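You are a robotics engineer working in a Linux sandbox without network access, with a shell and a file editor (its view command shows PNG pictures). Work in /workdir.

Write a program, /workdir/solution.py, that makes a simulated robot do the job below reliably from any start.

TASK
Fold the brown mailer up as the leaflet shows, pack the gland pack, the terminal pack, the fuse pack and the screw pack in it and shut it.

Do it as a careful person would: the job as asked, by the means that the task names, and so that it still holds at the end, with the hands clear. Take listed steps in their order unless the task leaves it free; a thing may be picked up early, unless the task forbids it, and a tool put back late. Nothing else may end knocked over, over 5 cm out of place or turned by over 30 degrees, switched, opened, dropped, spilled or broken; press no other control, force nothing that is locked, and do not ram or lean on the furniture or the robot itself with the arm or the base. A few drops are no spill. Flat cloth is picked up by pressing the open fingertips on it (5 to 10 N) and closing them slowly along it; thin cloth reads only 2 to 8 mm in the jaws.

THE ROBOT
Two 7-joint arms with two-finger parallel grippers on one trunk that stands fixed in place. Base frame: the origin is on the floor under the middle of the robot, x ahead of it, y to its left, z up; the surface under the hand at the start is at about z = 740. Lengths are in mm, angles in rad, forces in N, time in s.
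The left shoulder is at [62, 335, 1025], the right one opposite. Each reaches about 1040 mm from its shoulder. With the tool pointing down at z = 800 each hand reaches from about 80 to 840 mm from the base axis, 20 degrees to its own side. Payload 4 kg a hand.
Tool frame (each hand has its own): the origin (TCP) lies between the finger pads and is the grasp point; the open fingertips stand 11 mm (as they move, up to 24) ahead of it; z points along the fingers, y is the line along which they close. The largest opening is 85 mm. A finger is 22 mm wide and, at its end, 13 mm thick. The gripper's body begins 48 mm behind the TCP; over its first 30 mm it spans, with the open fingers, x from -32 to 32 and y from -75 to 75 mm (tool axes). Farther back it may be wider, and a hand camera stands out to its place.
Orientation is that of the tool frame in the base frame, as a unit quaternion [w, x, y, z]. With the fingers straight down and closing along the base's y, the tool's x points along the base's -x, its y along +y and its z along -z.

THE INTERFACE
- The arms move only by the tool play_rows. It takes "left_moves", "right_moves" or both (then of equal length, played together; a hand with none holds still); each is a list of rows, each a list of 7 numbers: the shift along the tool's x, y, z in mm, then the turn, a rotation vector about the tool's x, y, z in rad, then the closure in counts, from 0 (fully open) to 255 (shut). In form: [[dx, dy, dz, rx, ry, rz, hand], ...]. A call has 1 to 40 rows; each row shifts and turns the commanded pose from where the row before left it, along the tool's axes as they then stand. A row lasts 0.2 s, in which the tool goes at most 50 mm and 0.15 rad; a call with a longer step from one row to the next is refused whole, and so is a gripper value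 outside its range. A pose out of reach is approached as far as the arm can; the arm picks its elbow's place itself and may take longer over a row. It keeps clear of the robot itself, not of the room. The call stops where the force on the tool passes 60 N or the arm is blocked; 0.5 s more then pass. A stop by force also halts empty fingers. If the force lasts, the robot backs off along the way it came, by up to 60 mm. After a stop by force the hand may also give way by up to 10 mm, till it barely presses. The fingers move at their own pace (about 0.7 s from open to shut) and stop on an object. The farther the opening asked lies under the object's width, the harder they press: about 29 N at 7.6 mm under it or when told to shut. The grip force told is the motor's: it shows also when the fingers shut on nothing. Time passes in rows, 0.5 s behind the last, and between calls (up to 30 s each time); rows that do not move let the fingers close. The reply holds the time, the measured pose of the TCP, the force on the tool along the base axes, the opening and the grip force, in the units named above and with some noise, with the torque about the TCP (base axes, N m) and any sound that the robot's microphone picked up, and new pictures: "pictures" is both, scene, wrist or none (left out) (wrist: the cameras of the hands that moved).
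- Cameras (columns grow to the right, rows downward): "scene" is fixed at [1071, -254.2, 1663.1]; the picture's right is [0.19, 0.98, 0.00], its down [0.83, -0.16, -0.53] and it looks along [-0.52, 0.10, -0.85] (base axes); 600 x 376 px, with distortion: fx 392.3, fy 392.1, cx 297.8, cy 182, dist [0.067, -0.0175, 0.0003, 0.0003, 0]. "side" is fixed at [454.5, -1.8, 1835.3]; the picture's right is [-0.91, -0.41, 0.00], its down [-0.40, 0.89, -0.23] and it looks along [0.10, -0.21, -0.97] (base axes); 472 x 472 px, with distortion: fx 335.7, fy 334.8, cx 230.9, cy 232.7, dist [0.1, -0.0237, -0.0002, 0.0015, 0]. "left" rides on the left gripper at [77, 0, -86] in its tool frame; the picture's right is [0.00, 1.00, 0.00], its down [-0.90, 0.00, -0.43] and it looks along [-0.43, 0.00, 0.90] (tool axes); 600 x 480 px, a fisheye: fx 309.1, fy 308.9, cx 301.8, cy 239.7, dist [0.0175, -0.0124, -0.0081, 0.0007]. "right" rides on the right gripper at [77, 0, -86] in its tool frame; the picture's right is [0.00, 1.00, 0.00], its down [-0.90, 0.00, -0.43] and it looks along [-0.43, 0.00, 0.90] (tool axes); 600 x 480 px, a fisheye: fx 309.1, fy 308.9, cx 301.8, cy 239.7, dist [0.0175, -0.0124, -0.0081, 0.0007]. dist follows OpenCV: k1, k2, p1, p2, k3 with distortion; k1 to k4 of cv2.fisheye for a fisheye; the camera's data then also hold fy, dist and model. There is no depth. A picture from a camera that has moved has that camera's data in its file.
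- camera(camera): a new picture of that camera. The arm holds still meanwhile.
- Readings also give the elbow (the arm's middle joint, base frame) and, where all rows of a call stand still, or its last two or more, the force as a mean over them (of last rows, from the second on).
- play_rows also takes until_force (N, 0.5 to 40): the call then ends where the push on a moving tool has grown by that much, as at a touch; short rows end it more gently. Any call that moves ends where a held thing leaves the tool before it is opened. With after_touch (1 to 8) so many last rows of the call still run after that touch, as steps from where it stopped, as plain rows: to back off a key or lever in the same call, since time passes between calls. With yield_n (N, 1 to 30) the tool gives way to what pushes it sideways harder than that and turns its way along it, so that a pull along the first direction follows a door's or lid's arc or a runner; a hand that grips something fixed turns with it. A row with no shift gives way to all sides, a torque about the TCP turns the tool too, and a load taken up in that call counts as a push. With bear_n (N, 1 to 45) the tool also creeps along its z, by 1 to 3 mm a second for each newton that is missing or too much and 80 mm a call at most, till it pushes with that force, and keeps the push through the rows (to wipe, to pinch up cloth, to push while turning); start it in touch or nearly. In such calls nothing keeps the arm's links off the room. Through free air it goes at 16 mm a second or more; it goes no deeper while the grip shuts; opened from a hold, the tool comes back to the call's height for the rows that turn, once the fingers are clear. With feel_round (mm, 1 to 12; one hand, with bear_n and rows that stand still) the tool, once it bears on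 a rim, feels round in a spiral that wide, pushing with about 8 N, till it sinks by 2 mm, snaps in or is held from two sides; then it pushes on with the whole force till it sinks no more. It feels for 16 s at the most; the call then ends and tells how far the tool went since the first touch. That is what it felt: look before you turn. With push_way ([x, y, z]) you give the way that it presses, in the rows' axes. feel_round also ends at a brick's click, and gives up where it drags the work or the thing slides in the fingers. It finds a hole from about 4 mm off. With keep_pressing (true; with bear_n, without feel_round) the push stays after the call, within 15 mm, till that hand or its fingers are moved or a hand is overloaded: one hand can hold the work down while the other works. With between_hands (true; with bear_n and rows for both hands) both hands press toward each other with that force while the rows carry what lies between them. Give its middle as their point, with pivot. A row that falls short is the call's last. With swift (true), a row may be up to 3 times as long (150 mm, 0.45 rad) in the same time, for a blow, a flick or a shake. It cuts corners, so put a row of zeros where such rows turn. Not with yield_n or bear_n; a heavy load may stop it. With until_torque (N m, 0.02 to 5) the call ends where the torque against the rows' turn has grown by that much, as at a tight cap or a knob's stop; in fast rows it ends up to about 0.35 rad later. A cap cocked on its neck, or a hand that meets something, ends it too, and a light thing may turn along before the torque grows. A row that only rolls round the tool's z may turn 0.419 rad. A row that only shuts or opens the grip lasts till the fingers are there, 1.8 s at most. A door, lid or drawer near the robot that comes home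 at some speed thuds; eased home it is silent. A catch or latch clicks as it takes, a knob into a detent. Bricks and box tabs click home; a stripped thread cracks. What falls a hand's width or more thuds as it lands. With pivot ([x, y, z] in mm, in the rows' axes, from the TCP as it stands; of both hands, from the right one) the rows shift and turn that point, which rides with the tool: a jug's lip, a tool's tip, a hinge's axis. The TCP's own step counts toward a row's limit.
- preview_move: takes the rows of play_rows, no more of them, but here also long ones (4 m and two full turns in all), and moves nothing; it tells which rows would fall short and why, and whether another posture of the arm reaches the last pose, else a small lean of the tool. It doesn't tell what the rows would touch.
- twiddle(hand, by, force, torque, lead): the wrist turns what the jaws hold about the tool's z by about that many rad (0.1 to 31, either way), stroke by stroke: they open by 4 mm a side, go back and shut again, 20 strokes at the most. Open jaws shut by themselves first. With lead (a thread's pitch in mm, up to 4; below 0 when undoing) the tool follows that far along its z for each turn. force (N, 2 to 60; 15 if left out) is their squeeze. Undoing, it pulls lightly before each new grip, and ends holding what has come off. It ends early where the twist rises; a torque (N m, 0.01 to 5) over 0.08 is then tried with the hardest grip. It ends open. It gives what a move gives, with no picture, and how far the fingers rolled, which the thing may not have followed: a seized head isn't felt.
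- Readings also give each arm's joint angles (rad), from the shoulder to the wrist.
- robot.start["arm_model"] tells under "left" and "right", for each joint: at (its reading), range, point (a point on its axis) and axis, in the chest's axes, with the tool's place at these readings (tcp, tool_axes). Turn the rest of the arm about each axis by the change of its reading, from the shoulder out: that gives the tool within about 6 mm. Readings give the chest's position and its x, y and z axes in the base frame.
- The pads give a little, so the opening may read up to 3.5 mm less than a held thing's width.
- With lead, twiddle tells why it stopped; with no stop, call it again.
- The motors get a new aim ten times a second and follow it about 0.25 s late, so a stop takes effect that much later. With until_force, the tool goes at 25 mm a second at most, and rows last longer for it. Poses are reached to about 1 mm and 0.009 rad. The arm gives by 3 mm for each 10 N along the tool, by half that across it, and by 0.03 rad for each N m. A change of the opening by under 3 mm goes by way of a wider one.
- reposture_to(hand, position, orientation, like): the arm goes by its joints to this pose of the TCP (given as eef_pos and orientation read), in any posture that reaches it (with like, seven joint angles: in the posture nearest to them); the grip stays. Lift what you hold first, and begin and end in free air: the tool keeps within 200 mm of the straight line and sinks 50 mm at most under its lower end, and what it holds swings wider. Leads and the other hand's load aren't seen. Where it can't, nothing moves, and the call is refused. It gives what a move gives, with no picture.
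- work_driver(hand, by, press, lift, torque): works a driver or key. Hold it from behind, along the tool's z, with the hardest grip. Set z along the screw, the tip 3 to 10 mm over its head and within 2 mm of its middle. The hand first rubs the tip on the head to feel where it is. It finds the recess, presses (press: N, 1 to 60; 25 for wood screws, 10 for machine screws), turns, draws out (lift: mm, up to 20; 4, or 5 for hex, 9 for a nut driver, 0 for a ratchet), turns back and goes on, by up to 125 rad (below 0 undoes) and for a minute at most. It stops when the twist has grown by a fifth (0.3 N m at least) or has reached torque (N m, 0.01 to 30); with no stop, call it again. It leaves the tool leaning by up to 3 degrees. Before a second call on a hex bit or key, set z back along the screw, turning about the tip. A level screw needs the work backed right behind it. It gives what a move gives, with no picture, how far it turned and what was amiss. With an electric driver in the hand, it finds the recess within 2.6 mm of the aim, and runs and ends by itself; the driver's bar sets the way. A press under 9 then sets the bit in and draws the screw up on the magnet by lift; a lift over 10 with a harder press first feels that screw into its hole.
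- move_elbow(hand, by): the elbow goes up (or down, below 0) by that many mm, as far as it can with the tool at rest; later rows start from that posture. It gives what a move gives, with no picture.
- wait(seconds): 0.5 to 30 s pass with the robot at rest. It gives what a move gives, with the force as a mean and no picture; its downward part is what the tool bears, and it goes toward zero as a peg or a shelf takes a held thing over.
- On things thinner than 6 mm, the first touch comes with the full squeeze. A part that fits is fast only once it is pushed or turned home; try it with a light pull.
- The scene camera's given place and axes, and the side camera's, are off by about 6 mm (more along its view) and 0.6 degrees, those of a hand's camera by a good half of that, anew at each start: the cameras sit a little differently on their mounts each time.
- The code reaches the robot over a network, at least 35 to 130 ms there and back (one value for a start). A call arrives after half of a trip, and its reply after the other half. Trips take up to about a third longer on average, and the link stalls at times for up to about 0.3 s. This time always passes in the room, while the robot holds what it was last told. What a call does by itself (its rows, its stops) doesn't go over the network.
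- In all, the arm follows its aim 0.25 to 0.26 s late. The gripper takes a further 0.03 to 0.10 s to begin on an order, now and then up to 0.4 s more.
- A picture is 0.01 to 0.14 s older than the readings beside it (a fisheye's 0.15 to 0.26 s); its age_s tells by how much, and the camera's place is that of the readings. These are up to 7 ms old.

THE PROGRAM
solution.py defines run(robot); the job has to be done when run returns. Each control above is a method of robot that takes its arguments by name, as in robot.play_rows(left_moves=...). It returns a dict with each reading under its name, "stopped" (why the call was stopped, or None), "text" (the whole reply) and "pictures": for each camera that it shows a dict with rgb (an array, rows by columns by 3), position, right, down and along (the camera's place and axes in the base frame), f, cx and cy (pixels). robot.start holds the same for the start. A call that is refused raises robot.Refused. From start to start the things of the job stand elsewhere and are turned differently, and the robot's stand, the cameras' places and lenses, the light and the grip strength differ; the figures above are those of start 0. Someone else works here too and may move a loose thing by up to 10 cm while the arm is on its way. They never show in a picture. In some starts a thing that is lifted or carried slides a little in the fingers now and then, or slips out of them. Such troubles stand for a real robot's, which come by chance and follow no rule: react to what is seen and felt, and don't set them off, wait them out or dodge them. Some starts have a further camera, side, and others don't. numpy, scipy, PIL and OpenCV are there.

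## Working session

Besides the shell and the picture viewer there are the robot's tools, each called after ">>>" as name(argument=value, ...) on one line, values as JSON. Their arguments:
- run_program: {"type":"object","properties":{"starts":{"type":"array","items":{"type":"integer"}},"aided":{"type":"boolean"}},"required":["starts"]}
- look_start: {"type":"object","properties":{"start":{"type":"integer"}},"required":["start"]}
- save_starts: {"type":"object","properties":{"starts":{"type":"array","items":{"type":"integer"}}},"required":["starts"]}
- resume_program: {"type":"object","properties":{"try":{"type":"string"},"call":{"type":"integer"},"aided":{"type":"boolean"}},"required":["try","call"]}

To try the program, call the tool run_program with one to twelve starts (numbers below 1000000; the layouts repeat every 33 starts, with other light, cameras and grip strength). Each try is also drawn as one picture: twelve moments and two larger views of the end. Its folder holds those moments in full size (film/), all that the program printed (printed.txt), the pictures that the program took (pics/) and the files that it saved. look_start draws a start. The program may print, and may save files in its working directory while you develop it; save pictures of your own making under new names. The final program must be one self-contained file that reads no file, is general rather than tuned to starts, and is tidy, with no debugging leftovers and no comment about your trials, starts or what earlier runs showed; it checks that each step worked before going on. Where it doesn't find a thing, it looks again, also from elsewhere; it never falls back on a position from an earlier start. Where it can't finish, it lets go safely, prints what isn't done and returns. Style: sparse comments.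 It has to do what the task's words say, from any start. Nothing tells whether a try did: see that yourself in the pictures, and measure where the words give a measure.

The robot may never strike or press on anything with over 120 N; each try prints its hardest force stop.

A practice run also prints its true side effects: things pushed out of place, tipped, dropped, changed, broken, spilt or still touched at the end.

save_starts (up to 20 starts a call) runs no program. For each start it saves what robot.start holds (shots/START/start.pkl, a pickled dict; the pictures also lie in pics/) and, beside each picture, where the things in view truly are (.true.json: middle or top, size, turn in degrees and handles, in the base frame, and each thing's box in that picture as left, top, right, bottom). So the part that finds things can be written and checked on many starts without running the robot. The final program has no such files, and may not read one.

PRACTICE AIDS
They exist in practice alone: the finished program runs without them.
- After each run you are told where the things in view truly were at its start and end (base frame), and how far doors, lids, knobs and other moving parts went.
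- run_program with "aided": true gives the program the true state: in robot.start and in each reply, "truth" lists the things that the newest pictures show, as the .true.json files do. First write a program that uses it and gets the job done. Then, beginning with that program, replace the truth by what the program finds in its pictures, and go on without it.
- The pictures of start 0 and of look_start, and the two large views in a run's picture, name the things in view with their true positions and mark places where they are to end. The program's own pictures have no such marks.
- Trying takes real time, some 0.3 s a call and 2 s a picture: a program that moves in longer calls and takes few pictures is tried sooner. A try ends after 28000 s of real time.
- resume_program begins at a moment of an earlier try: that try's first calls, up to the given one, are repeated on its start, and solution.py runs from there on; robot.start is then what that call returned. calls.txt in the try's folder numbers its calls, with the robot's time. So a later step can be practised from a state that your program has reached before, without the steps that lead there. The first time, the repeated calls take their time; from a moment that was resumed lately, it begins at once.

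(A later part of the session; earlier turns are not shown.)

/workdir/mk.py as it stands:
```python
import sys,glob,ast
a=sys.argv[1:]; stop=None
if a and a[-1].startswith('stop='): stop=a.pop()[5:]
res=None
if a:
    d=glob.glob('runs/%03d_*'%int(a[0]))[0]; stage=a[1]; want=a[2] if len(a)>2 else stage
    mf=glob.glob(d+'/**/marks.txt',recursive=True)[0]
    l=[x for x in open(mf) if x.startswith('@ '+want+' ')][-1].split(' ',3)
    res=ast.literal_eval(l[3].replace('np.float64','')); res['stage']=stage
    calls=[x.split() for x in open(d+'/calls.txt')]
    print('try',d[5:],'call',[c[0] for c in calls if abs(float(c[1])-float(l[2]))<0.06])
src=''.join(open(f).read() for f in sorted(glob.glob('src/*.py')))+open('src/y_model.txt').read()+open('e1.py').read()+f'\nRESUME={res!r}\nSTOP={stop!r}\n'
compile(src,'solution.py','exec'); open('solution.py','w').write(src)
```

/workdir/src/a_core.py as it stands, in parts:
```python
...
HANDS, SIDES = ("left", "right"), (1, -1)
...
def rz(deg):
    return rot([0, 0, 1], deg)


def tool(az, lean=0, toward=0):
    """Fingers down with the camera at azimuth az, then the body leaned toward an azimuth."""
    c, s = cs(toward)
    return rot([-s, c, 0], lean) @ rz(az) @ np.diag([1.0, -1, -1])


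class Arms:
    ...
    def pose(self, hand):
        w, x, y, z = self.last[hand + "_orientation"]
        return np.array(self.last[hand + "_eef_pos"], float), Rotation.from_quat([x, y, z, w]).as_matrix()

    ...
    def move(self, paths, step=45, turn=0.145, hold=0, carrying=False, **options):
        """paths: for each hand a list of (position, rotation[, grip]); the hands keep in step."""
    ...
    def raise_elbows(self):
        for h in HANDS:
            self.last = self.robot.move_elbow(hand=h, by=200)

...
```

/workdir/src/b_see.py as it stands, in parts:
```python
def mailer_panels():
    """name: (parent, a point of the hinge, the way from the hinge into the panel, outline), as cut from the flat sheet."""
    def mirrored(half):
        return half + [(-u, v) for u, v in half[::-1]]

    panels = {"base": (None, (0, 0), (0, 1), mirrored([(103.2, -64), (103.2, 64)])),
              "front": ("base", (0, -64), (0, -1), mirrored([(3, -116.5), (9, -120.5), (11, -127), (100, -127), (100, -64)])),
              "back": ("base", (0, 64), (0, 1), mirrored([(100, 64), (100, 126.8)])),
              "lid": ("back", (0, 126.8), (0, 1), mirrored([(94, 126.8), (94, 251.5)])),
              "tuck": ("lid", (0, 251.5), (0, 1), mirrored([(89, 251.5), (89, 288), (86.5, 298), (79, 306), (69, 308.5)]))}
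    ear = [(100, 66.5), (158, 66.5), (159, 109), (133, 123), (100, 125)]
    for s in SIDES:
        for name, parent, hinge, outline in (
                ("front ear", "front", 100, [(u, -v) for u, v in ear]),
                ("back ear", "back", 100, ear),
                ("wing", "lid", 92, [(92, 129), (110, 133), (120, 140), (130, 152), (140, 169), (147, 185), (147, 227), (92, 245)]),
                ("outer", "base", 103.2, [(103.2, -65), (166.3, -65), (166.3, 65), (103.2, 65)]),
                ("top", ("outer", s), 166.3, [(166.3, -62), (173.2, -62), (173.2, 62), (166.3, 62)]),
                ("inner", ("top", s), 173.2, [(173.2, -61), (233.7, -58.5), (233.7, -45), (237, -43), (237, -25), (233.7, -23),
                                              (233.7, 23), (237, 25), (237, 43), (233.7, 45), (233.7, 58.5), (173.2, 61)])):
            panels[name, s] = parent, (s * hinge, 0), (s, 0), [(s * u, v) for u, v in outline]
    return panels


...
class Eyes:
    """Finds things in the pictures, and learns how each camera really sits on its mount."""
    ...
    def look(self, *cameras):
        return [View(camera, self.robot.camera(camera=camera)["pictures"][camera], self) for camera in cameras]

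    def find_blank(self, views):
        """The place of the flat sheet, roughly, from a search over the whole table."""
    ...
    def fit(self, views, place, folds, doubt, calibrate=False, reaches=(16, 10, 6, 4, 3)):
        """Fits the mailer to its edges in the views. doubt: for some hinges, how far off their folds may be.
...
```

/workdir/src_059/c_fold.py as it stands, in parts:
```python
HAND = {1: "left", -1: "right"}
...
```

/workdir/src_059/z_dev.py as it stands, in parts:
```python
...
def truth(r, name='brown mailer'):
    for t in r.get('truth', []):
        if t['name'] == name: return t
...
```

View /workdir/v/a.png

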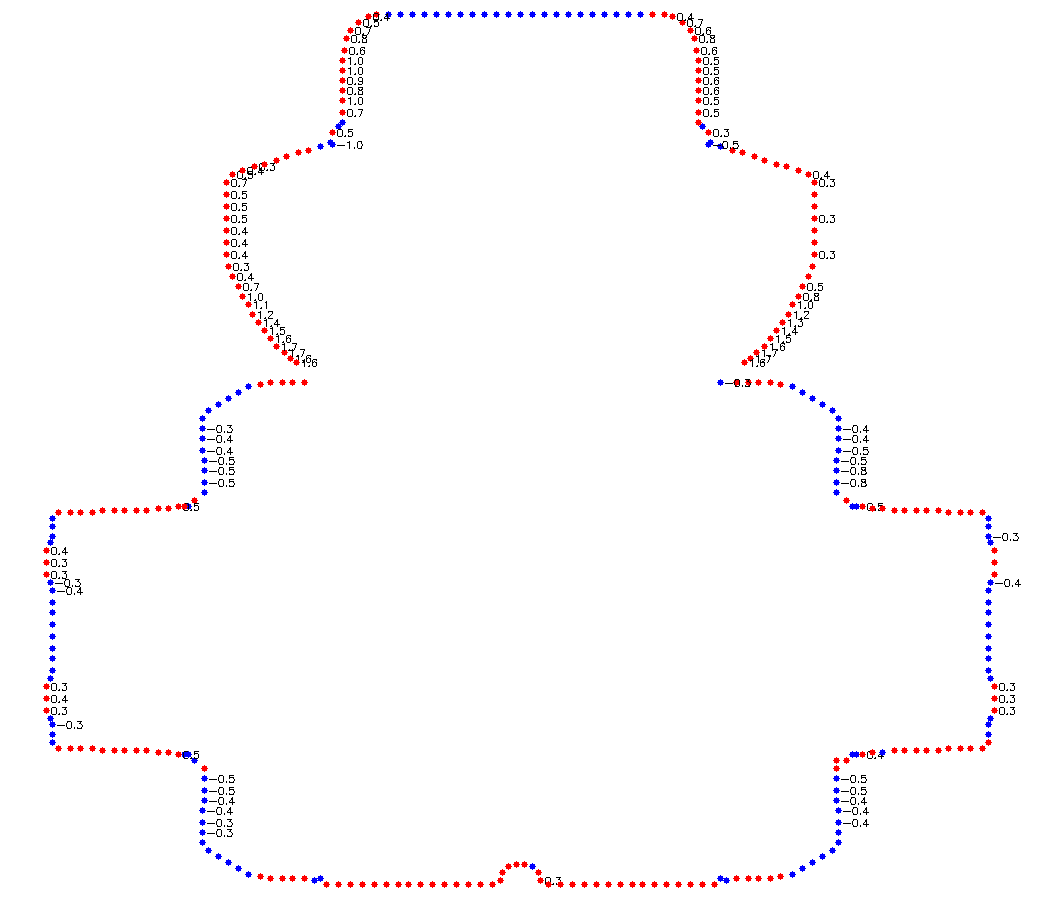

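```bash
cd /workdir; python3 - <<'E'
s=open('src/b_see.py').read()
s=s.replace("[(92, 129), (110, 133), (120, 140), (130, 152), (140, 169), (147, 185), (147, 227), (92, 245)]","[(92, 130), (108, 134.5), (118.5, 141.5), (128.5, 153), (139.3, 169.3), (146.5, 185), (146.5, 226.8), (92, 245)]")
s=s.replace("[(89, 251.5), (89, 288), (86.5, 298), (79, 306), (69, 308.5)]","[(88, 251.5), (88, 288), (85.5, 298), (78.5, 305.5), (69, 308.5)]")
s=s.replace("(158, 66.5), (159, 109)","(159, 66.5), (159.4, 109)")
open('src/b_see.py','w').write(s)
E
cat > e1.py <<'E'
def survey(f):
    arms=f.arms; eyes=f.eyes=Eyes(arms.robot)
    place=eyes.find_blank(eyes.first)
    spot={HAND[s]: np.array([np.clip(place[0]-30,430,530), np.clip(place[1],-100,100)+s*160,1010]) for s in SIDES}
    R={h: arms.pose(h)[1] for h in HANDS}
    arms.move({h:[(spot[h],R[h])] for h in HANDS},hold=1)
    views=eyes.look(*HANDS)
    way={HAND[s]: -s*np.sign(arms.last[HAND[s]+'_joint angles'][6]) for s in SIDES}
    arms.move({h:[(spot[h],R[h]@rz(way[h]*90)),(spot[h],tool(0))] for h in HANDS},turn=0.41)
    arms.raise_elbows()
    views+=eyes.look(*HANDS)
    p,_,u=eyes.fit(views+eyes.first,eyes.find_blank(views+eyes.first),{},{},True)
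    m=truth(arms.robot.start); print(p.round(1),m['centre'],m['yaw'],'u%.1f'%u,'%.2f'%np.median(abs(eyes.debug[1])),[eyes.mounts[h] for h in HANDS],[arms.last[h+'_joint angles'][6] for h in HANDS],arms.last['time_s'])
STAGES=[('survey',survey)]
E
python3 mk.py
```

```text
(no output)
```

>>> run_program(starts=[2,9,28,11,6,32], aided=true)

```text
start 2: the program ran to its end; ended at 11 s after 8 calls; force stops 0; side effects: none; picture: runs/060_start2/film.png
truly, at the start (base frame, mm): brown mailer middle [541.0, -36.0, 743.0], turned -50.0 degrees; gland pack middle [467.0, 319.0, 751.0], turned 54.0 degrees; brown mailer inside top [544.0, -34.0, 744.0], turned -50.0 degrees; terminal pack middle [358.0, -182.0, 750.0], turned 171.0 degrees; fuse pack middle [311.0, 215.0, 749.0], turned 128.0 degrees; screw pack middle [524.0, -334.0, 749.0], turned 159.0 degrees; brown mailer left back ear middle [530.0, 123.0, 742.0], turned to 1.0 degrees (shut 90.0, open 0.0); brown mailer left lid wing middle [612.0, 175.0, 743.0], turned to 0.7 degrees (shut 90.0, open 0.0); brown mailer left wall top middle [432.0, 94.0, 741.0], turned to 0.1 degrees (shut 90.0, open 0.0); brown mailer left inner wall middle [409.0, 120.0, 742.0], turned to 0.0 degrees (shut 90.0, open 0.0); brown mailer left outer wall middle [454.0, 67.0, 741.0], turned to 0.7 degrees (shut 90.0, open 0.0); brown mailer right front ear middle [552.0, -195.0, 745.0], turned to -0.2 degrees (shut 90.0, open 0.0); brown mailer back wall middle [614.0, 25.0, 743.0], turned to -0.0 degrees (shut 90.0, open 0.0); brown mailer lid middle [686.0, 86.0, 744.0], turned to 1.0 degrees (shut 90.0, open 0.0); brown mailer front wall middle [468.0, -98.0, 743.0], turned to 0.1 degrees (shut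 90.0, open 0.0); brown mailer left front ear middle [386.0, 1.0, 742.0], turned to 0.8 degrees (shut 90.0, open 0.0)
truly, at the end (base frame, mm): brown mailer middle [546.0, -37.0, 744.0], turned -48.0 degrees; gland pack middle [467.0, 319.0, 751.0], turned 54.0 degrees; brown mailer inside top [549.0, -35.0, 745.0], turned -48.0 degrees; terminal pack middle [358.0, -182.0, 750.0], turned 171.0 degrees; fuse pack middle [311.0, 215.0, 749.0], turned 128.0 degrees; screw pack middle [524.0, -334.0, 749.0], turned 159.0 degrees; brown mailer left back ear middle [529.0, 121.0, 742.0], turned to 1.2 degrees (shut 90.0, open 0.0); brown mailer right front ear middle [564.0, -196.0, 746.0], turned to -0.4 degrees (shut 90.0, open 0.0); brown mailer left outer wall middle [455.0, 62.0, 742.0], turned to 1.1 degrees (shut 90.0, open 0.0); brown mailer left wall top middle [432.0, 88.0, 742.0], turned to 0.1 degrees (shut 90.0, open 0.0); brown mailer front wall middle [476.0, -102.0, 744.0], turned to 0.1 degrees (shut 90.0, open 0.0); brown mailer left lid wing middle [609.0, 177.0, 743.0], turned to 0.7 degrees (shut 90.0, open 0.0); brown mailer left inner wall middle [409.0, 113.0, 742.0], turned to 0.2 degrees (shut 90.0, open 0.0); brown mailer right outer wall middle [637.0, -137.0, 746.0], turned to -0.6 degrees (shut 90.0, open 0.0); brown mailer back wall middle [617.0, 27.0, 743.0], turned to -0.0 degrees (shut 90.0, open 0.0); brown mailer right wall top middle [661.0, -163.0, 746.0], turned to -0.4 degrees (shut 90.0, open 0.0)
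truly, parts that move: brown mailer left back ear turns from 90 (shut) to 0 (open) degrees: 1 at the start, 1 to 1.2 on the way, 1.2 at the end; brown mailer left lid wing turns from 90 (shut) to 0 (open) degrees: 0.7 at the start, 0.6 to 0.7 on the way, 0.7 at the end; brown mailer left wall top turns from 90 (shut) to 0 (open) degrees: 0.1 at the start, 0.1 to 0.2 on the way, 0.1 at the end; brown mailer left inner wall turns from 90 (shut) to 0 (open) degrees: 0 at the start, 0 to 0.2 on the way, 0.2 at the end; brown mailer left outer wall turns from 90 (shut) to 0 (open) degrees: 0.7 at the start, 0.7 to 1.2 on the way, 1.1 at the end; brown mailer right front ear turns from 90 (shut) to 0 (open) degrees: -0.2 at the start, -0.4 to -0.2 on the way, -0.4 at the end; brown mailer back wall turns from 90 (shut) to 0 (open) degrees: -0 at the start, -0.1 to 0.1 on the way, -0 at the end; brown mailer lid turns from 90 (shut) to 0 (open) degrees: 1 at the start, 1 to 1 on the way, 1 at the end
-- survey
[543.5 -37.8 310.2] [541.0, -36.0, 743.0] -50.0 u0.4 0.27 [array([-2.1, -0. ,  2.1,  0.3,  0.1,  0.1]), array([ 2.2, -0. ,  0.7,  0. ,  0.2, -0.1])] [-0.279, -0.251] 11.1

start 9: the program ran to its end; ended at 11 s after 8 calls; force stops 0; side effects: none; picture: runs/060_start9/film.png
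truly, at the start (base frame, mm): brown mailer middle [628.0, -124.0, 741.0], turned 1.0 degrees; gland pack middle [591.0, 229.0, 751.0], turned -167.0 degrees; brown mailer inside top [628.0, -120.0, 743.0], turned 1.0 degrees; terminal pack middle [682.0, -316.0, 750.0], turned -59.0 degrees; fuse pack middle [401.0, 215.0, 749.0], turned -62.0 degrees; screw pack middle [423.0, -269.0, 749.0], turned 91.0 degrees; brown mailer left front ear middle [501.0, -220.0, 741.0], turned to -0.0 degrees (shut 90.0, open 0.0); brown mailer left wall top middle [458.0, -126.0, 741.0], turned to 0.0 degrees (shut 90.0, open 0.0); brown mailer left outer wall middle [493.0, -126.0, 741.0], turned to 0.0 degrees (shut 90.0, open 0.0); brown mailer left inner wall middle [424.0, -127.0, 741.0], turned to 0.0 degrees (shut 90.0, open 0.0); brown mailer front wall middle [629.0, -219.0, 741.0], turned to 0.0 degrees (shut 90.0, open 0.0); brown mailer tuck flap middle [624.0, 155.0, 741.0], turned to -0.0 degrees (shut 90.0, open 0.0); brown mailer left lid wing middle [510.0, 65.0, 741.0], turned to 0.0 degrees (shut 90.0, open 0.0); brown mailer left back ear middle [498.0, -32.0, 741.0], turned to 0.0 degrees (shut 90.0, open 0.0); brown mailer lid middle [625.0, 65.0, 741.0], turned to 0.0 degrees (shut 90.0, open 0.0); brown mailer back wall middle [627.0, -29.0, 741.0], turned to -0.0 degrees (shut 90.0, open 0.0)
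truly, at the end (base frame, mm): brown mailer middle [628.0, -124.0, 741.0], turned 1.0 degrees; gland pack middle [591.0, 229.0, 751.0], turned -167.0 degrees; brown mailer inside top [628.0, -120.0, 743.0], turned 1.0 degrees; terminal pack middle [682.0, -316.0, 750.0], turned -59.0 degrees; fuse pack middle [401.0, 215.0, 749.0], turned -62.0 degrees; screw pack middle [423.0, -269.0, 749.0], turned 91.0 degrees; brown mailer left lid wing middle [510.0, 65.0, 741.0], turned to 0.0 degrees (shut 90.0, open 0.0); brown mailer left front ear middle [501.0, -220.0, 741.0], turned to -0.0 degrees (shut 90.0, open 0.0); brown mailer lid middle [625.0, 65.0, 741.0], turned to 0.0 degrees (shut 90.0, open 0.0); brown mailer left back ear middle [498.0, -32.0, 741.0], turned to 0.0 degrees (shut 90.0, open 0.0); brown mailer front wall middle [629.0, -219.0, 741.0], turned to 0.0 degrees (shut 90.0, open 0.0); brown mailer back wall middle [627.0, -29.0, 741.0], turned to -0.0 degrees (shut 90.0, open 0.0); brown mailer tuck flap middle [624.0, 155.0, 741.0], turned to -0.0 degrees (shut 90.0, open 0.0); brown mailer left outer wall middle [493.0, -126.0, 741.0], turned to 0.0 degrees (shut 90.0, open 0.0); brown mailer left wall top middle [458.0, -126.0, 741.0], turned to 0.0 degrees (shut 90.0, open 0.0); brown mailer left inner wall middle [424.0, -127.0, 741.0], turned to 0.0 degrees (shut 90.0, open 0.0)
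truly, parts that move: brown mailer left front ear turns from 90 (shut) to 0 (open) degrees: -0 at the start, -0 to -0 on the way, -0 at the end; brown mailer left wall top turns from 90 (shut) to 0 (open) degrees: 0 at the start, 0 to 0 on the way, 0 at the end; brown mailer left outer wall turns from 90 (shut) to 0 (open) degrees: 0 at the start, 0 to 0 on the way, 0 at the end; brown mailer left inner wall turns from 90 (shut) to 0 (open) degrees: 0 at the start, 0 to 0 on the way, 0 at the end; brown mailer front wall turns from 90 (shut) to 0 (open) degrees: 0 at the start, 0 to 0 on the way, 0 at the end; brown mailer tuck flap turns from 90 (shut) to 0 (open) degrees: -0 at the start, -0 to -0 on the way, -0 at the end; brown mailer left lid wing turns from 90 (shut) to 0 (open) degrees: 0 at the start, 0 to 0 on the way, 0 at the end; brown mailer left back ear turns from 90 (shut) to 0 (open) degrees: 0 at the start, 0 to 0 on the way, 0 at the end
-- survey
[ 628.4 -124.8    0.5] [628.0, -124.0, 741.0] 1.0 u0.3 0.17 [array([ 1.2,  0.5, -1.4, -0.4, -0. ,  0.4]), array([-1.9,  3. ,  7.7, -0.4,  0. , -0. ])] [-0.309, -0.047] 10.8

start 28: the program ran to its end; ended at 10 s after 8 calls; force stops 0; side effects: none; picture: runs/060_start28/film.png
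truly, at the start (base frame, mm): brown mailer middle [580.0, -213.0, 741.0], turned -112.0 degrees; gland pack middle [395.0, 201.0, 751.0], turned 164.0 degrees; brown mailer inside top [583.0, -215.0, 743.0], turned -112.0 degrees; terminal pack middle [368.0, -247.0, 750.0], turned 45.0 degrees; fuse pack middle [465.0, 38.0, 749.0], turned 68.0 degrees; screw pack middle [345.0, -162.0, 749.0], turned 96.0 degrees; brown mailer right front ear middle [444.0, -297.0, 742.0], turned to 0.0 degrees (shut 90.0, open 0.0); brown mailer right outer wall middle [529.0, -338.0, 742.0], turned to 0.0 degrees (shut 90.0, open 0.0); brown mailer right wall top middle [515.0, -371.0, 742.0], turned to 0.0 degrees (shut 90.0, open 0.0); brown mailer right inner wall middle [502.0, -402.0, 742.0], turned to 0.0 degrees (shut 90.0, open 0.0); brown mailer front wall middle [491.0, -177.0, 742.0], turned to 0.0 degrees (shut 90.0, open 0.0); brown mailer right back ear middle [618.0, -368.0, 742.0], turned to -0.0 degrees (shut 90.0, open 0.0); brown mailer left front ear middle [541.0, -59.0, 742.0], turned to -0.0 degrees (shut 90.0, open 0.0); brown mailer back wall middle [668.0, -249.0, 742.0], turned to 0.6 degrees (shut 90.0, open 0.0); brown mailer left inner wall middle [657.0, -24.0, 742.0], turned to -0.0 degrees (shut 90.0, open 0.0); brown mailer left wall top middle [644.0, -56.0, 742.0], turned to -0.0 degrees (shut 90.0, open 0.0)
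truly, at the end (base frame, mm): brown mailer middle [580.0, -213.0, 741.0], turned -112.0 degrees; gland pack middle [395.0, 201.0, 751.0], turned 164.0 degrees; brown mailer inside top [583.0, -215.0, 743.0], turned -112.0 degrees; terminal pack middle [368.0, -247.0, 750.0], turned 45.0 degrees; fuse pack middle [465.0, 38.0, 749.0], turned 68.0 degrees; screw pack middle [345.0, -162.0, 749.0], turned 96.0 degrees; brown mailer right outer wall middle [529.0, -338.0, 742.0], turned to 0.0 degrees (shut 90.0, open 0.0); brown mailer front wall middle [491.0, -177.0, 742.0], turned to 0.0 degrees (shut 90.0, open 0.0); brown mailer right front ear middle [444.0, -297.0, 742.0], turned to 0.0 degrees (shut 90.0, open 0.0); brown mailer right wall top middle [515.0, -371.0, 742.0], turned to 0.0 degrees (shut 90.0, open 0.0); brown mailer left front ear middle [541.0, -59.0, 742.0], turned to -0.0 degrees (shut 90.0, open 0.0); brown mailer back wall middle [668.0, -249.0, 742.0], turned to 0.6 degrees (shut 90.0, open 0.0); brown mailer right back ear middle [618.0, -368.0, 742.0], turned to -0.0 degrees (shut 90.0, open 0.0); brown mailer right inner wall middle [502.0, -402.0, 742.0], turned to 0.0 degrees (shut 90.0, open 0.0); brown mailer left inner wall middle [657.0, -24.0, 742.0], turned to -0.0 degrees (shut 90.0, open 0.0); brown mailer left wall top middle [644.0, -56.0, 742.0], turned to -0.0 degrees (shut 90.0, open 0.0)
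truly, parts that move: brown mailer right front ear turns from 90 (shut) to 0 (open) degrees: 0 at the start, 0 to 0 on the way, 0 at the end; brown mailer right outer wall turns from 90 (shut) to 0 (open) degrees: 0 at the start, 0 to 0 on the way, 0 at the end; brown mailer right wall top turns from 90 (shut) to 0 (open) degrees: 0 at the start, 0 to 0 on the way, 0 at the end; brown mailer right inner wall turns from 90 (shut) to 0 (open) degrees: 0 at the start, 0 to 0 on the way, 0 at the end; brown mailer front wall turns from 90 (shut) to 0 (open) degrees: 0 at the start, 0 to 0 on the way, 0 at the end; brown mailer right back ear turns from 90 (shut) to 0 (open) degrees: -0 at the start, -0 to -0 on the way, -0 at the end; brown mailer left front ear turns from 90 (shut) to 0 (open) degrees: -0 at the start, -0 to -0 on the way, -0 at the end; brown mailer back wall turns from 90 (shut) to 0 (open) degrees: 0.6 at the start, 0.6 to 0.6 on the way, 0.6 at the end
-- survey
[ 580.7 -214.   247.6] [580.0, -213.0, 741.0] -112.0 u0.3 0.19 [array([-0.3,  0.2,  7.6, -0.2, -0.3, -0.2]), array([ 1.4,  0.1,  3. , -0. ,  0.3, -0.3])] [-0.312, 0.021] 9.6

start 11: the program ran to its end; ended at 10 s after 8 calls; force stops 0; side effects: none; picture: runs/060_start11/film.png
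truly, at the start (base frame, mm): brown mailer middle [353.0, -39.0, 741.0], turned -86.0 degrees; gland pack middle [514.0, 294.0, 751.0], turned -42.0 degrees; brown mailer inside top [357.0, -39.0, 743.0], turned -86.0 degrees; terminal pack middle [503.0, -305.0, 750.0], turned -57.0 degrees; fuse pack middle [317.0, 282.0, 749.0], turned 132.0 degrees; screw pack middle [300.0, -326.0, 749.0], turned 117.0 degrees; brown mailer left lid wing middle [535.0, 88.0, 741.0], turned to 0.0 degrees (shut 90.0, open 0.0); brown mailer left back ear middle [438.0, 95.0, 741.0], turned to 0.0 degrees (shut 90.0, open 0.0); brown mailer left inner wall middle [339.0, 164.0, 741.0], turned to 0.0 degrees (shut 90.0, open 0.0); brown mailer left wall top middle [342.0, 130.0, 741.0], turned to 0.0 degrees (shut 90.0, open 0.0); brown mailer right inner wall middle [366.0, -243.0, 741.0], turned to 0.0 degrees (shut 90.0, open 0.0); brown mailer left outer wall middle [344.0, 95.0, 741.0], turned to 0.0 degrees (shut 90.0, open 0.0); brown mailer right wall top middle [364.0, -209.0, 741.0], turned to 0.0 degrees (shut 90.0, open 0.0); brown mailer right back ear middle [455.0, -162.0, 741.0], turned to 0.0 degrees (shut 90.0, open 0.0); brown mailer right outer wall middle [361.0, -174.0, 741.0], turned to 0.0 degrees (shut 90.0, open 0.0); brown mailer right lid wing middle [551.0, -142.0, 741.0], turned to 0.0 degrees (shut 90.0, open 0.0)
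truly, at the end (base frame, mm): brown mailer middle [353.0, -39.0, 741.0], turned -86.0 degrees; gland pack middle [514.0, 294.0, 751.0], turned -42.0 degrees; brown mailer inside top [357.0, -39.0, 743.0], turned -86.0 degrees; terminal pack middle [503.0, -305.0, 750.0], turned -57.0 degrees; fuse pack middle [317.0, 282.0, 749.0], turned 132.0 degrees; screw pack middle [300.0, -326.0, 749.0], turned 117.0 degrees; brown mailer left back ear middle [438.0, 95.0, 741.0], turned to 0.0 degrees (shut 90.0, open 0.0); brown mailer right back ear middle [455.0, -162.0, 741.0], turned to 0.0 degrees (shut 90.0, open 0.0); brown mailer right wall top middle [364.0, -209.0, 741.0], turned to 0.0 degrees (shut 90.0, open 0.0); brown mailer right outer wall middle [361.0, -174.0, 741.0], turned to 0.0 degrees (shut 90.0, open 0.0); brown mailer right inner wall middle [366.0, -243.0, 741.0], turned to 0.0 degrees (shut 90.0, open 0.0); brown mailer left wall top middle [342.0, 130.0, 741.0], turned to 0.0 degrees (shut 90.0, open 0.0); brown mailer left outer wall middle [344.0, 95.0, 741.0], turned to 0.0 degrees (shut 90.0, open 0.0); brown mailer left inner wall middle [339.0, 164.0, 741.0], turned to 0.0 degrees (shut 90.0, open 0.0); brown mailer left lid wing middle [535.0, 88.0, 741.0], turned to 0.0 degrees (shut 90.0, open 0.0); brown mailer right lid wing middle [551.0, -142.0, 741.0], turned to 0.0 degrees (shut 90.0, open 0.0)
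truly, parts that move: brown mailer left lid wing turns from 90 (shut) to 0 (open) degrees: 0 at the start, 0 to 0 on the way, 0 at the end; brown mailer left back ear turns from 90 (shut) to 0 (open) degrees: 0 at the start, 0 to 0 on the way, 0 at the end; brown mailer left inner wall turns from 90 (shut) to 0 (open) degrees: 0 at the start, 0 to 0 on the way, 0 at the end; brown mailer left wall top turns from 90 (shut) to 0 (open) degrees: 0 at the start, 0 to 0 on the way, 0 at the end; brown mailer right inner wall turns from 90 (shut) to 0 (open) degrees: 0 at the start, 0 to 0 on the way, 0 at the end; brown mailer left outer wall turns from 90 (shut) to 0 (open) degrees: 0 at the start, 0 to 0 on the way, 0 at the end; brown mailer right wall top turns from 90 (shut) to 0 (open) degrees: 0 at the start, 0 to 0 on the way, 0 at the end; brown mailer right back ear turns from 90 (shut) to 0 (open) degrees: 0 at the start, 0 to 0 on the way, 0 at the end
-- survey
[352.4 -40.3 273.8] [353.0, -39.0, 741.0] -86.0 u0.3 0.19 [array([ 2.7,  2.9, -9.4, -0.3,  0.2,  0. ]), array([ 2.8,  1.2,  7.3,  0.3,  0.1, -0.3])] [-0.36, -0.084] 9.8

start 6: the program ran to its end; ended at 12 s after 8 calls; force stops 0; side effects: none; picture: runs/060_start6/film.png
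truly, at the start (base frame, mm): brown mailer middle [611.0, 115.0, 743.0], turned -126.0 degrees; gland pack middle [426.0, 230.0, 751.0], turned -89.0 degrees; brown mailer inside top [614.0, 112.0, 745.0], turned -126.0 degrees; terminal pack middle [630.0, -135.0, 750.0], turned -121.0 degrees; fuse pack middle [439.0, 482.0, 749.0], turned -76.0 degrees; screw pack middle [445.0, -126.0, 749.0], turned 70.0 degrees; brown mailer right inner wall middle [492.0, -51.0, 742.0], turned to 0.1 degrees (shut 90.0, open 0.0); brown mailer right wall top middle [512.0, -24.0, 742.0], turned to 0.2 degrees (shut 90.0, open 0.0); brown mailer right outer wall middle [533.0, 5.0, 742.0], turned to 0.8 degrees (shut 90.0, open 0.0); brown mailer right front ear middle [460.0, 65.0, 742.0], turned to 0.9 degrees (shut 90.0, open 0.0); brown mailer right back ear middle [613.0, -45.0, 742.0], turned to 1.0 degrees (shut 90.0, open 0.0); brown mailer front wall middle [534.0, 170.0, 743.0], turned to 0.0 degrees (shut 90.0, open 0.0); brown mailer left front ear middle [609.0, 274.0, 745.0], turned to -0.4 degrees (shut 90.0, open 0.0); brown mailer right lid wing middle [699.0, -90.0, 742.0], turned to 1.1 degrees (shut 90.0, open 0.0); brown mailer back wall middle [689.0, 59.0, 743.0], turned to -0.1 degrees (shut 90.0, open 0.0); brown mailer left outer wall middle [690.0, 224.0, 745.0], turned to -0.7 degrees (shut 90.0, open 0.0)
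truly, at the end (base frame, mm): brown mailer middle [592.0, 97.0, 743.0], turned -121.0 degrees; gland pack middle [426.0, 230.0, 751.0], turned -89.0 degrees; brown mailer inside top [595.0, 95.0, 744.0], turned -121.0 degrees; terminal pack middle [630.0, -135.0, 750.0], turned -121.0 degrees; fuse pack middle [439.0, 482.0, 749.0], turned -76.0 degrees; screw pack middle [445.0, -126.0, 749.0], turned 70.0 degrees; brown mailer left front ear middle [577.0, 255.0, 745.0], turned to -0.3 degrees (shut 90.0, open 0.0); brown mailer right wall top middle [505.0, -49.0, 742.0], turned to 0.1 degrees (shut 90.0, open 0.0); brown mailer right outer wall middle [523.0, -19.0, 742.0], turned to 0.8 degrees (shut 90.0, open 0.0); brown mailer right inner wall middle [487.0, -79.0, 742.0], turned to 0.1 degrees (shut 90.0, open 0.0); brown mailer right back ear middle [607.0, -62.0, 742.0], turned to 1.0 degrees (shut 90.0, open 0.0); brown mailer front wall middle [510.0, 145.0, 743.0], turned to 0.0 degrees (shut 90.0, open 0.0); brown mailer right front ear middle [445.0, 34.0, 742.0], turned to 0.8 degrees (shut 90.0, open 0.0); brown mailer left outer wall middle [661.0, 213.0, 745.0], turned to -0.7 degrees (shut 90.0, open 0.0); brown mailer left wall top middle [679.0, 243.0, 745.0], turned to -0.2 degrees (shut 90.0, open 0.0); brown mailer left inner wall middle [696.0, 272.0, 744.0], turned to -0.2 degrees (shut 90.0, open 0.0)
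truly, parts that move: brown mailer right inner wall turns from 90 (shut) to 0 (open) degrees: 0.1 at the start, 0.1 to 0.1 on the way, 0.1 at the end; brown mailer right wall top turns from 90 (shut) to 0 (open) degrees: 0.2 at the start, 0.1 to 0.2 on the way, 0.1 at the end; brown mailer right outer wall turns from 90 (shut) to 0 (open) degrees: 0.8 at the start, 0.8 to 0.9 on the way, 0.8 at the end; brown mailer right front ear turns from 90 (shut) to 0 (open) degrees: 0.9 at the start, 0.8 to 0.9 on the way, 0.8 at the end; brown mailer right back ear turns from 90 (shut) to 0 (open) degrees: 1 at the start, 1 to 1.2 on the way, 1 at the end; brown mailer front wall turns from 90 (shut) to 0 (open) degrees: 0 at the start, 0 to 0 on the way, 0 at the end; brown mailer left front ear turns from 90 (shut) to 0 (open) degrees: -0.4 at the start, -0.4 to -0.3 on the way, -0.3 at the end; brown mailer right lid wing turns from 90 (shut) to 0 (open) degrees: 1.1 at the start, 1 to 1.1 on the way, 1 at the end
-- survey
[607.1 106.1 234.6] [611.0, 115.0, 743.0] -126.0 u0.7 0.29 [array([-1.1, -0.2, -6.1,  0.1, -0.7,  0.3]), array([-1.5, -0.4, -0.3,  0.1, -0.4,  0. ])] [-0.016, -0.41] 11.3

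start 32: the program ran to its end; ended at 10 s after 8 calls; force stops 0; side effects: none; picture: runs/060_start32/film.png
truly, at the start (base frame, mm): brown mailer middle [607.0, -107.0, 741.0], turned 144.0 degrees; gland pack middle [526.0, 218.0, 751.0], turned 72.0 degrees; brown mailer inside top [604.0, -110.0, 743.0], turned 144.0 degrees; terminal pack middle [755.0, -335.0, 750.0], turned -36.0 degrees; fuse pack middle [655.0, 141.0, 749.0], turned 129.0 degrees; screw pack middle [709.0, -462.0, 749.0], turned 140.0 degrees; brown mailer right front ear middle [557.0, 45.0, 741.0], turned to -0.0 degrees (shut 90.0, open 0.0); brown mailer tuck flap middle [444.0, -335.0, 741.0], turned to -0.0 degrees (shut 90.0, open 0.0); brown mailer right inner wall middle [441.0, 12.0, 741.0], turned to 0.0 degrees (shut 90.0, open 0.0); brown mailer left lid wing middle [590.0, -329.0, 741.0], turned to 0.0 degrees (shut 90.0, open 0.0); brown mailer right wall top middle [468.0, -8.0, 741.0], turned to 0.0 degrees (shut 90.0, open 0.0); brown mailer lid middle [497.0, -261.0, 741.0], turned to 0.0 degrees (shut 90.0, open 0.0); brown mailer right outer wall middle [497.0, -28.0, 741.0], turned to 0.0 degrees (shut 90.0, open 0.0); brown mailer front wall middle [662.0, -29.0, 741.0], turned to 0.0 degrees (shut 90.0, open 0.0); brown mailer left back ear middle [657.0, -258.0, 741.0], turned to 0.0 degrees (shut 90.0, open 0.0); brown mailer back wall middle [551.0, -185.0, 741.0], turned to -0.0 degrees (shut 90.0, open 0.0)
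truly, at the end (base frame, mm): brown mailer middle [607.0, -107.0, 741.0], turned 144.0 degrees; gland pack middle [526.0, 218.0, 751.0], turned 72.0 degrees; brown mailer inside top [604.0, -110.0, 743.0], turned 144.0 degrees; terminal pack middle [755.0, -335.0, 750.0], turned -36.0 degrees; fuse pack middle [655.0, 141.0, 749.0], turned 129.0 degrees; screw pack middle [709.0, -462.0, 749.0], turned 140.0 degrees; brown mailer right front ear middle [557.0, 45.0, 741.0], turned to -0.0 degrees (shut 90.0, open 0.0); brown mailer lid middle [497.0, -261.0, 741.0], turned to 0.0 degrees (shut 90.0, open 0.0); brown mailer back wall middle [551.0, -185.0, 741.0], turned to -0.0 degrees (shut 90.0, open 0.0); brown mailer left lid wing middle [590.0, -329.0, 741.0], turned to 0.0 degrees (shut 90.0, open 0.0); brown mailer right wall top middle [468.0, -8.0, 741.0], turned to 0.0 degrees (shut 90.0, open 0.0); brown mailer right outer wall middle [497.0, -28.0, 741.0], turned to 0.0 degrees (shut 90.0, open 0.0); brown mailer right inner wall middle [441.0, 12.0, 741.0], turned to 0.0 degrees (shut 90.0, open 0.0); brown mailer tuck flap middle [444.0, -335.0, 741.0], turned to -0.0 degrees (shut 90.0, open 0.0); brown mailer left back ear middle [657.0, -258.0, 741.0], turned to 0.0 degrees (shut 90.0, open 0.0); brown mailer right lid wing middle [402.0, -195.0, 741.0], turned to 0.0 degrees (shut 90.0, open 0.0)
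truly, parts that move: brown mailer right front ear turns from 90 (shut) to 0 (open) degrees: -0 at the start, -0 to -0 on the way, -0 at the end; brown mailer tuck flap turns from 90 (shut) to 0 (open) degrees: -0 at the start, -0 to -0 on the way, -0 at the end; brown mailer right inner wall turns from 90 (shut) to 0 (open) degrees: 0 at the start, 0 to 0 on the way, 0 at the end; brown mailer left lid wing turns from 90 (shut) to 0 (open) degrees: 0 at the start, 0 to 0 on the way, 0 at the end; brown mailer right wall top turns from 90 (shut) to 0 (open) degrees: 0 at the start, 0 to 0 on the way, 0 at the end; brown mailer lid turns from 90 (shut) to 0 (open) degrees: 0 at the start, 0 to 0 on the way, 0 at the end; brown mailer right outer wall turns from 90 (shut) to 0 (open) degrees: 0 at the start, 0 to 0 on the way, 0 at the end; brown mailer front wall turns from 90 (shut) to 0 (open) degrees: 0 at the start, 0 to 0 on the way, 0 at the end
-- survey
[ 606.1 -106.5  144.6] [607.0, -107.0, 741.0] 144.0 u0.3 0.17 [array([-0.1, -0.3,  4.9, -0.3, -0.5, -0.1]), array([ 1.4, -0.6, -4.9,  0.1,  0.1,  0. ])] [-0.319, -0.248] 10.0
```

```bash
cd /workdir; ls -la --time-style=full-iso runs/06*/printed.txt runs/06*/solution.py
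```

```text
-rw-r--r-- 1 agent agent   179 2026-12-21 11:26:47.245087853 +0000 runs/060_start11/printed.txt
-rw-r--r-- 1 agent agent 40746 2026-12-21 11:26:18.846577845 +0000 runs/060_start11/solution.py
-rw-r--r-- 1 agent agent   181 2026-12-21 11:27:02.885088392 +0000 runs/060_start2/printed.txt
-rw-r--r-- 1 agent agent 40746 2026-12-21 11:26:18.334083375 +0000 runs/060_start2/solution.py
-rw-r--r-- 1 agent agent   184 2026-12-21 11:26:46.349087822 +0000 runs/060_start28/printed.txt
-rw-r--r-- 1 agent agent 40746 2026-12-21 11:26:17.928598785 +0000 runs/060_start28/solution.py
-rw-r--r-- 1 agent agent   185 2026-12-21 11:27:25.249089163 +0000 runs/060_start32/printed.txt
-rw-r--r-- 1 agent agent 40746 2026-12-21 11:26:59.411177737 +0000 runs/060_start32/solution.py
-rw-r--r-- 1 agent agent   181 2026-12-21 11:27:02.377088375 +0000 runs/060_start6/printed.txt
-rw-r--r-- 1 agent agent 40746 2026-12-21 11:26:20.551451258 +0000 runs/060_start6/solution.py
-rw-r--r-- 1 agent agent   183 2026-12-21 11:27:23.629089107 +0000 runs/060_start9/printed.txt
-rw-r--r-- 1 agent agent 40746 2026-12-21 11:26:56.296769330 +0000 runs/060_start9/solution.py
```

```bash
cd /workdir; ls; wc -l src/*.py; cat mk.py; cat src/a_core.py
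```

```text
cam.py
dev.py
e1.py
e_main.py
fitc.py
geo.py
kin.py
lib.py
lib0.py
mk.py
pics
runs
sheet.py
shots
solution.py
src
src_059
start0
t2.py
t3.py
t4.py
t5.py
t6.py
t7.py
t8.py
tr.py
v
  125 src/a_core.py
  198 src/b_see.py
  300 src/c_fold.py
   46 src/d_pack.py
   43 src/z_dev.py
  712 total
import sys,glob,ast
a=sys.argv[1:]; stop=None
if a and a[-1].startswith('stop='): stop=a.pop()[5:]
res=None
if a:
    d=glob.glob('runs/%03d_*'%int(a[0]))[0]; stage=a[1]; want=a[2] if len(a)>2 else stage
    mf=glob.glob(d+'/**/marks.txt',recursive=True)[0]
    l=[x for x in open(mf) if x.startswith('@ '+want+' ')][-1].split(' ',3)
    res=ast.literal_eval(l[3].replace('np.float64','')); res['stage']=stage
    calls=[x.split() for x in open(d+'/calls.txt')]
    print('try',d[5:],'call',[c[0] for c in calls if abs(float(c[1])-float(l[2]))<0.06])
src=''.join(open(f).read() for f in sorted(glob.glob('src/*.py')))+open('src/y_model.txt').read()+open('e1.py').read()+f'\nRESUME={res!r}\nSTOP={stop!r}\n'
compile(src,'solution.py','exec'); open('solution.py','w').write(src)
import re

import cv2
import numpy as np
from scipy.spatial.transform import Rotation

HANDS, SIDES = ("left", "right"), (1, -1)
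TABLE = 740.0
OPEN, SHUT = 0, 255


class Trouble(Exception):
    pass


def cs(deg):
    return np.cos(np.radians(deg)), np.sin(np.radians(deg))


def wrap(deg, period=360):
    return (deg + period / 2) % period - period / 2


def rot(axis, deg):
    return Rotation.from_rotvec(np.array(axis, float) * np.radians(deg)).as_matrix()


def rz(deg):
    return rot([0, 0, 1], deg)


def tool(az, lean=0, toward=0):
    """Fingers down with the camera at azimuth az, then the body leaned toward an azimuth."""
    c, s = cs(toward)
    return rot([-s, c, 0], lean) @ rz(az) @ np.diag([1.0, -1, -1])


class Arms:
    """Moves the hands through poses in the base frame and keeps track of what they were told."""

    def __init__(self, robot):
        self.robot, self.last = robot, robot.start
        self.model = robot.start.get("arm_model")
        self.aim = {h: self.pose(h) for h in HANDS}
        self.grip = {h: OPEN for h in HANDS}

    def pose(self, hand):
        w, x, y, z = self.last[hand + "_orientation"]
        return np.array(self.last[hand + "_eef_pos"], float), Rotation.from_quat([x, y, z, w]).as_matrix()

    def force(self, hand):
        return np.array(self.last.get(hand + "_mean force", self.last[hand + "_contact_force"]), float)

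    def opening(self, hand):
        return self.last[hand + "_opening"]

    def move(self, paths, step=45, turn=0.145, hold=0, carrying=False, **options):
        """paths: for each hand a list of (position, rotation[, grip]); the hands keep in step."""
        now = {h: (*self.aim[h], self.grip[h]) for h in paths}
        plan = []
        for i in range(max(map(len, paths.values()))):
            legs, count = {}, 1
            for h, path in paths.items():
                p, R, *grip = path[min(i, len(path) - 1)]
                shift, spin = p - now[h][0], Rotation.from_matrix(now[h][1].T @ R).as_rotvec()
                legs[h] = shift, spin, int(grip[0]) if grip else now[h][2]
                count = max(count, np.linalg.norm(shift) / step, np.linalg.norm(spin) / turn)
            count = int(np.ceil(count))
            for _ in range(count):
                now = {h: (now[h][0] + shift / count, now[h][1] @ Rotation.from_rotvec(spin / count).as_matrix(), grip)
                       for h, (shift, spin, grip) in legs.items()}
                plan.append(now)
        plan += [now] * hold
        while plan:
            part, plan = plan[:40], plan[40:]
            self.last = self.robot.play_rows(**{h + "_moves": self.rows(h, part) for h in paths}, **options)
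            stopped, meant = self.last["stopped"], dict(self.aim)
            done = min(len(part), int(re.search(r"row (\d+)|$", stopped).group(1) or 1)) if stopped else len(part)
            for h, (p, R, grip) in part[done - 1].items():
                self.aim[h], self.grip[h] = (p, R), grip
            if stopped:
                self.aim = {h: self.pose(h) for h in HANDS}
                if carrying or "left the tool" not in stopped:
                    raise Trouble(stopped)
                rest = part[done - 1:] + plan
                return self.move({h: [row[h] for row in rest] if h in paths else [meant[h]] for h in HANDS}, 49, 0.149, **options)
            for h in paths:
                (p, R), (want_p, want_R), load = self.pose(h), self.aim[h], np.linalg.norm(self.force(h))
                miss, twist = np.linalg.norm(p - want_p), np.degrees(Rotation.from_matrix(R.T @ want_R).magnitude())
                if miss > 15 + 0.9 * load or twist > 4 + 0.3 * load:
                    self.aim.update({h: self.pose(h) for h in paths})
                    raise Trouble(f"the {h} hand fell short by {miss:.0f} mm and {twist:.0f} degrees")
                if load < 1.5 and not plan:
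                    self.aim[h] = p, R

    def rows(self, hand, plan):
        rows, (p, R) = [], self.aim[hand]
        for next_p, next_R, grip in (row[hand] for row in plan):
            rows.append([*map(float, R.T @ (next_p - p)), *map(float, Rotation.from_matrix(R.T @ next_R).as_rotvec()), grip])
            p, R = next_p, next_R
        return rows

    def go(self, hand, *path, **options):
        self.move({hand: list(path)}, **options)

    def wait(self, seconds):
        self.last = self.robot.wait(seconds=seconds)

    def raise_elbows(self):
        for h in HANDS:
            self.last = self.robot.move_elbow(hand=h, by=200)

    def give(self, hand, force, R):
        """How far the hand yields to a force on it."""
        m = self.model[hand]
        frame, origin, points, axes = np.eye(3), np.zeros(3), [], []
        turns = np.array(self.last[hand + "_joint angles"]) - m["at"]
        for point, axis, q in zip(np.array(m["point"]), np.array(m["axis"]), turns):
            points.append(frame @ point + origin)
            axes.append(frame @ axis)
            step = Rotation.from_rotvec(axis * q).as_matrix()
            origin, frame = origin + frame @ (point - step @ point), frame @ step
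        J = np.cross(axes, frame @ m["tcp"] + origin - points)
        soft = np.array([0.67] * 4 + [2.85] * 3) * 1e-6
        return J.T @ (soft * (J @ force)) + 0.14 * force + 0.24 * R[:, 2] * (R[:, 2] @ force)
```

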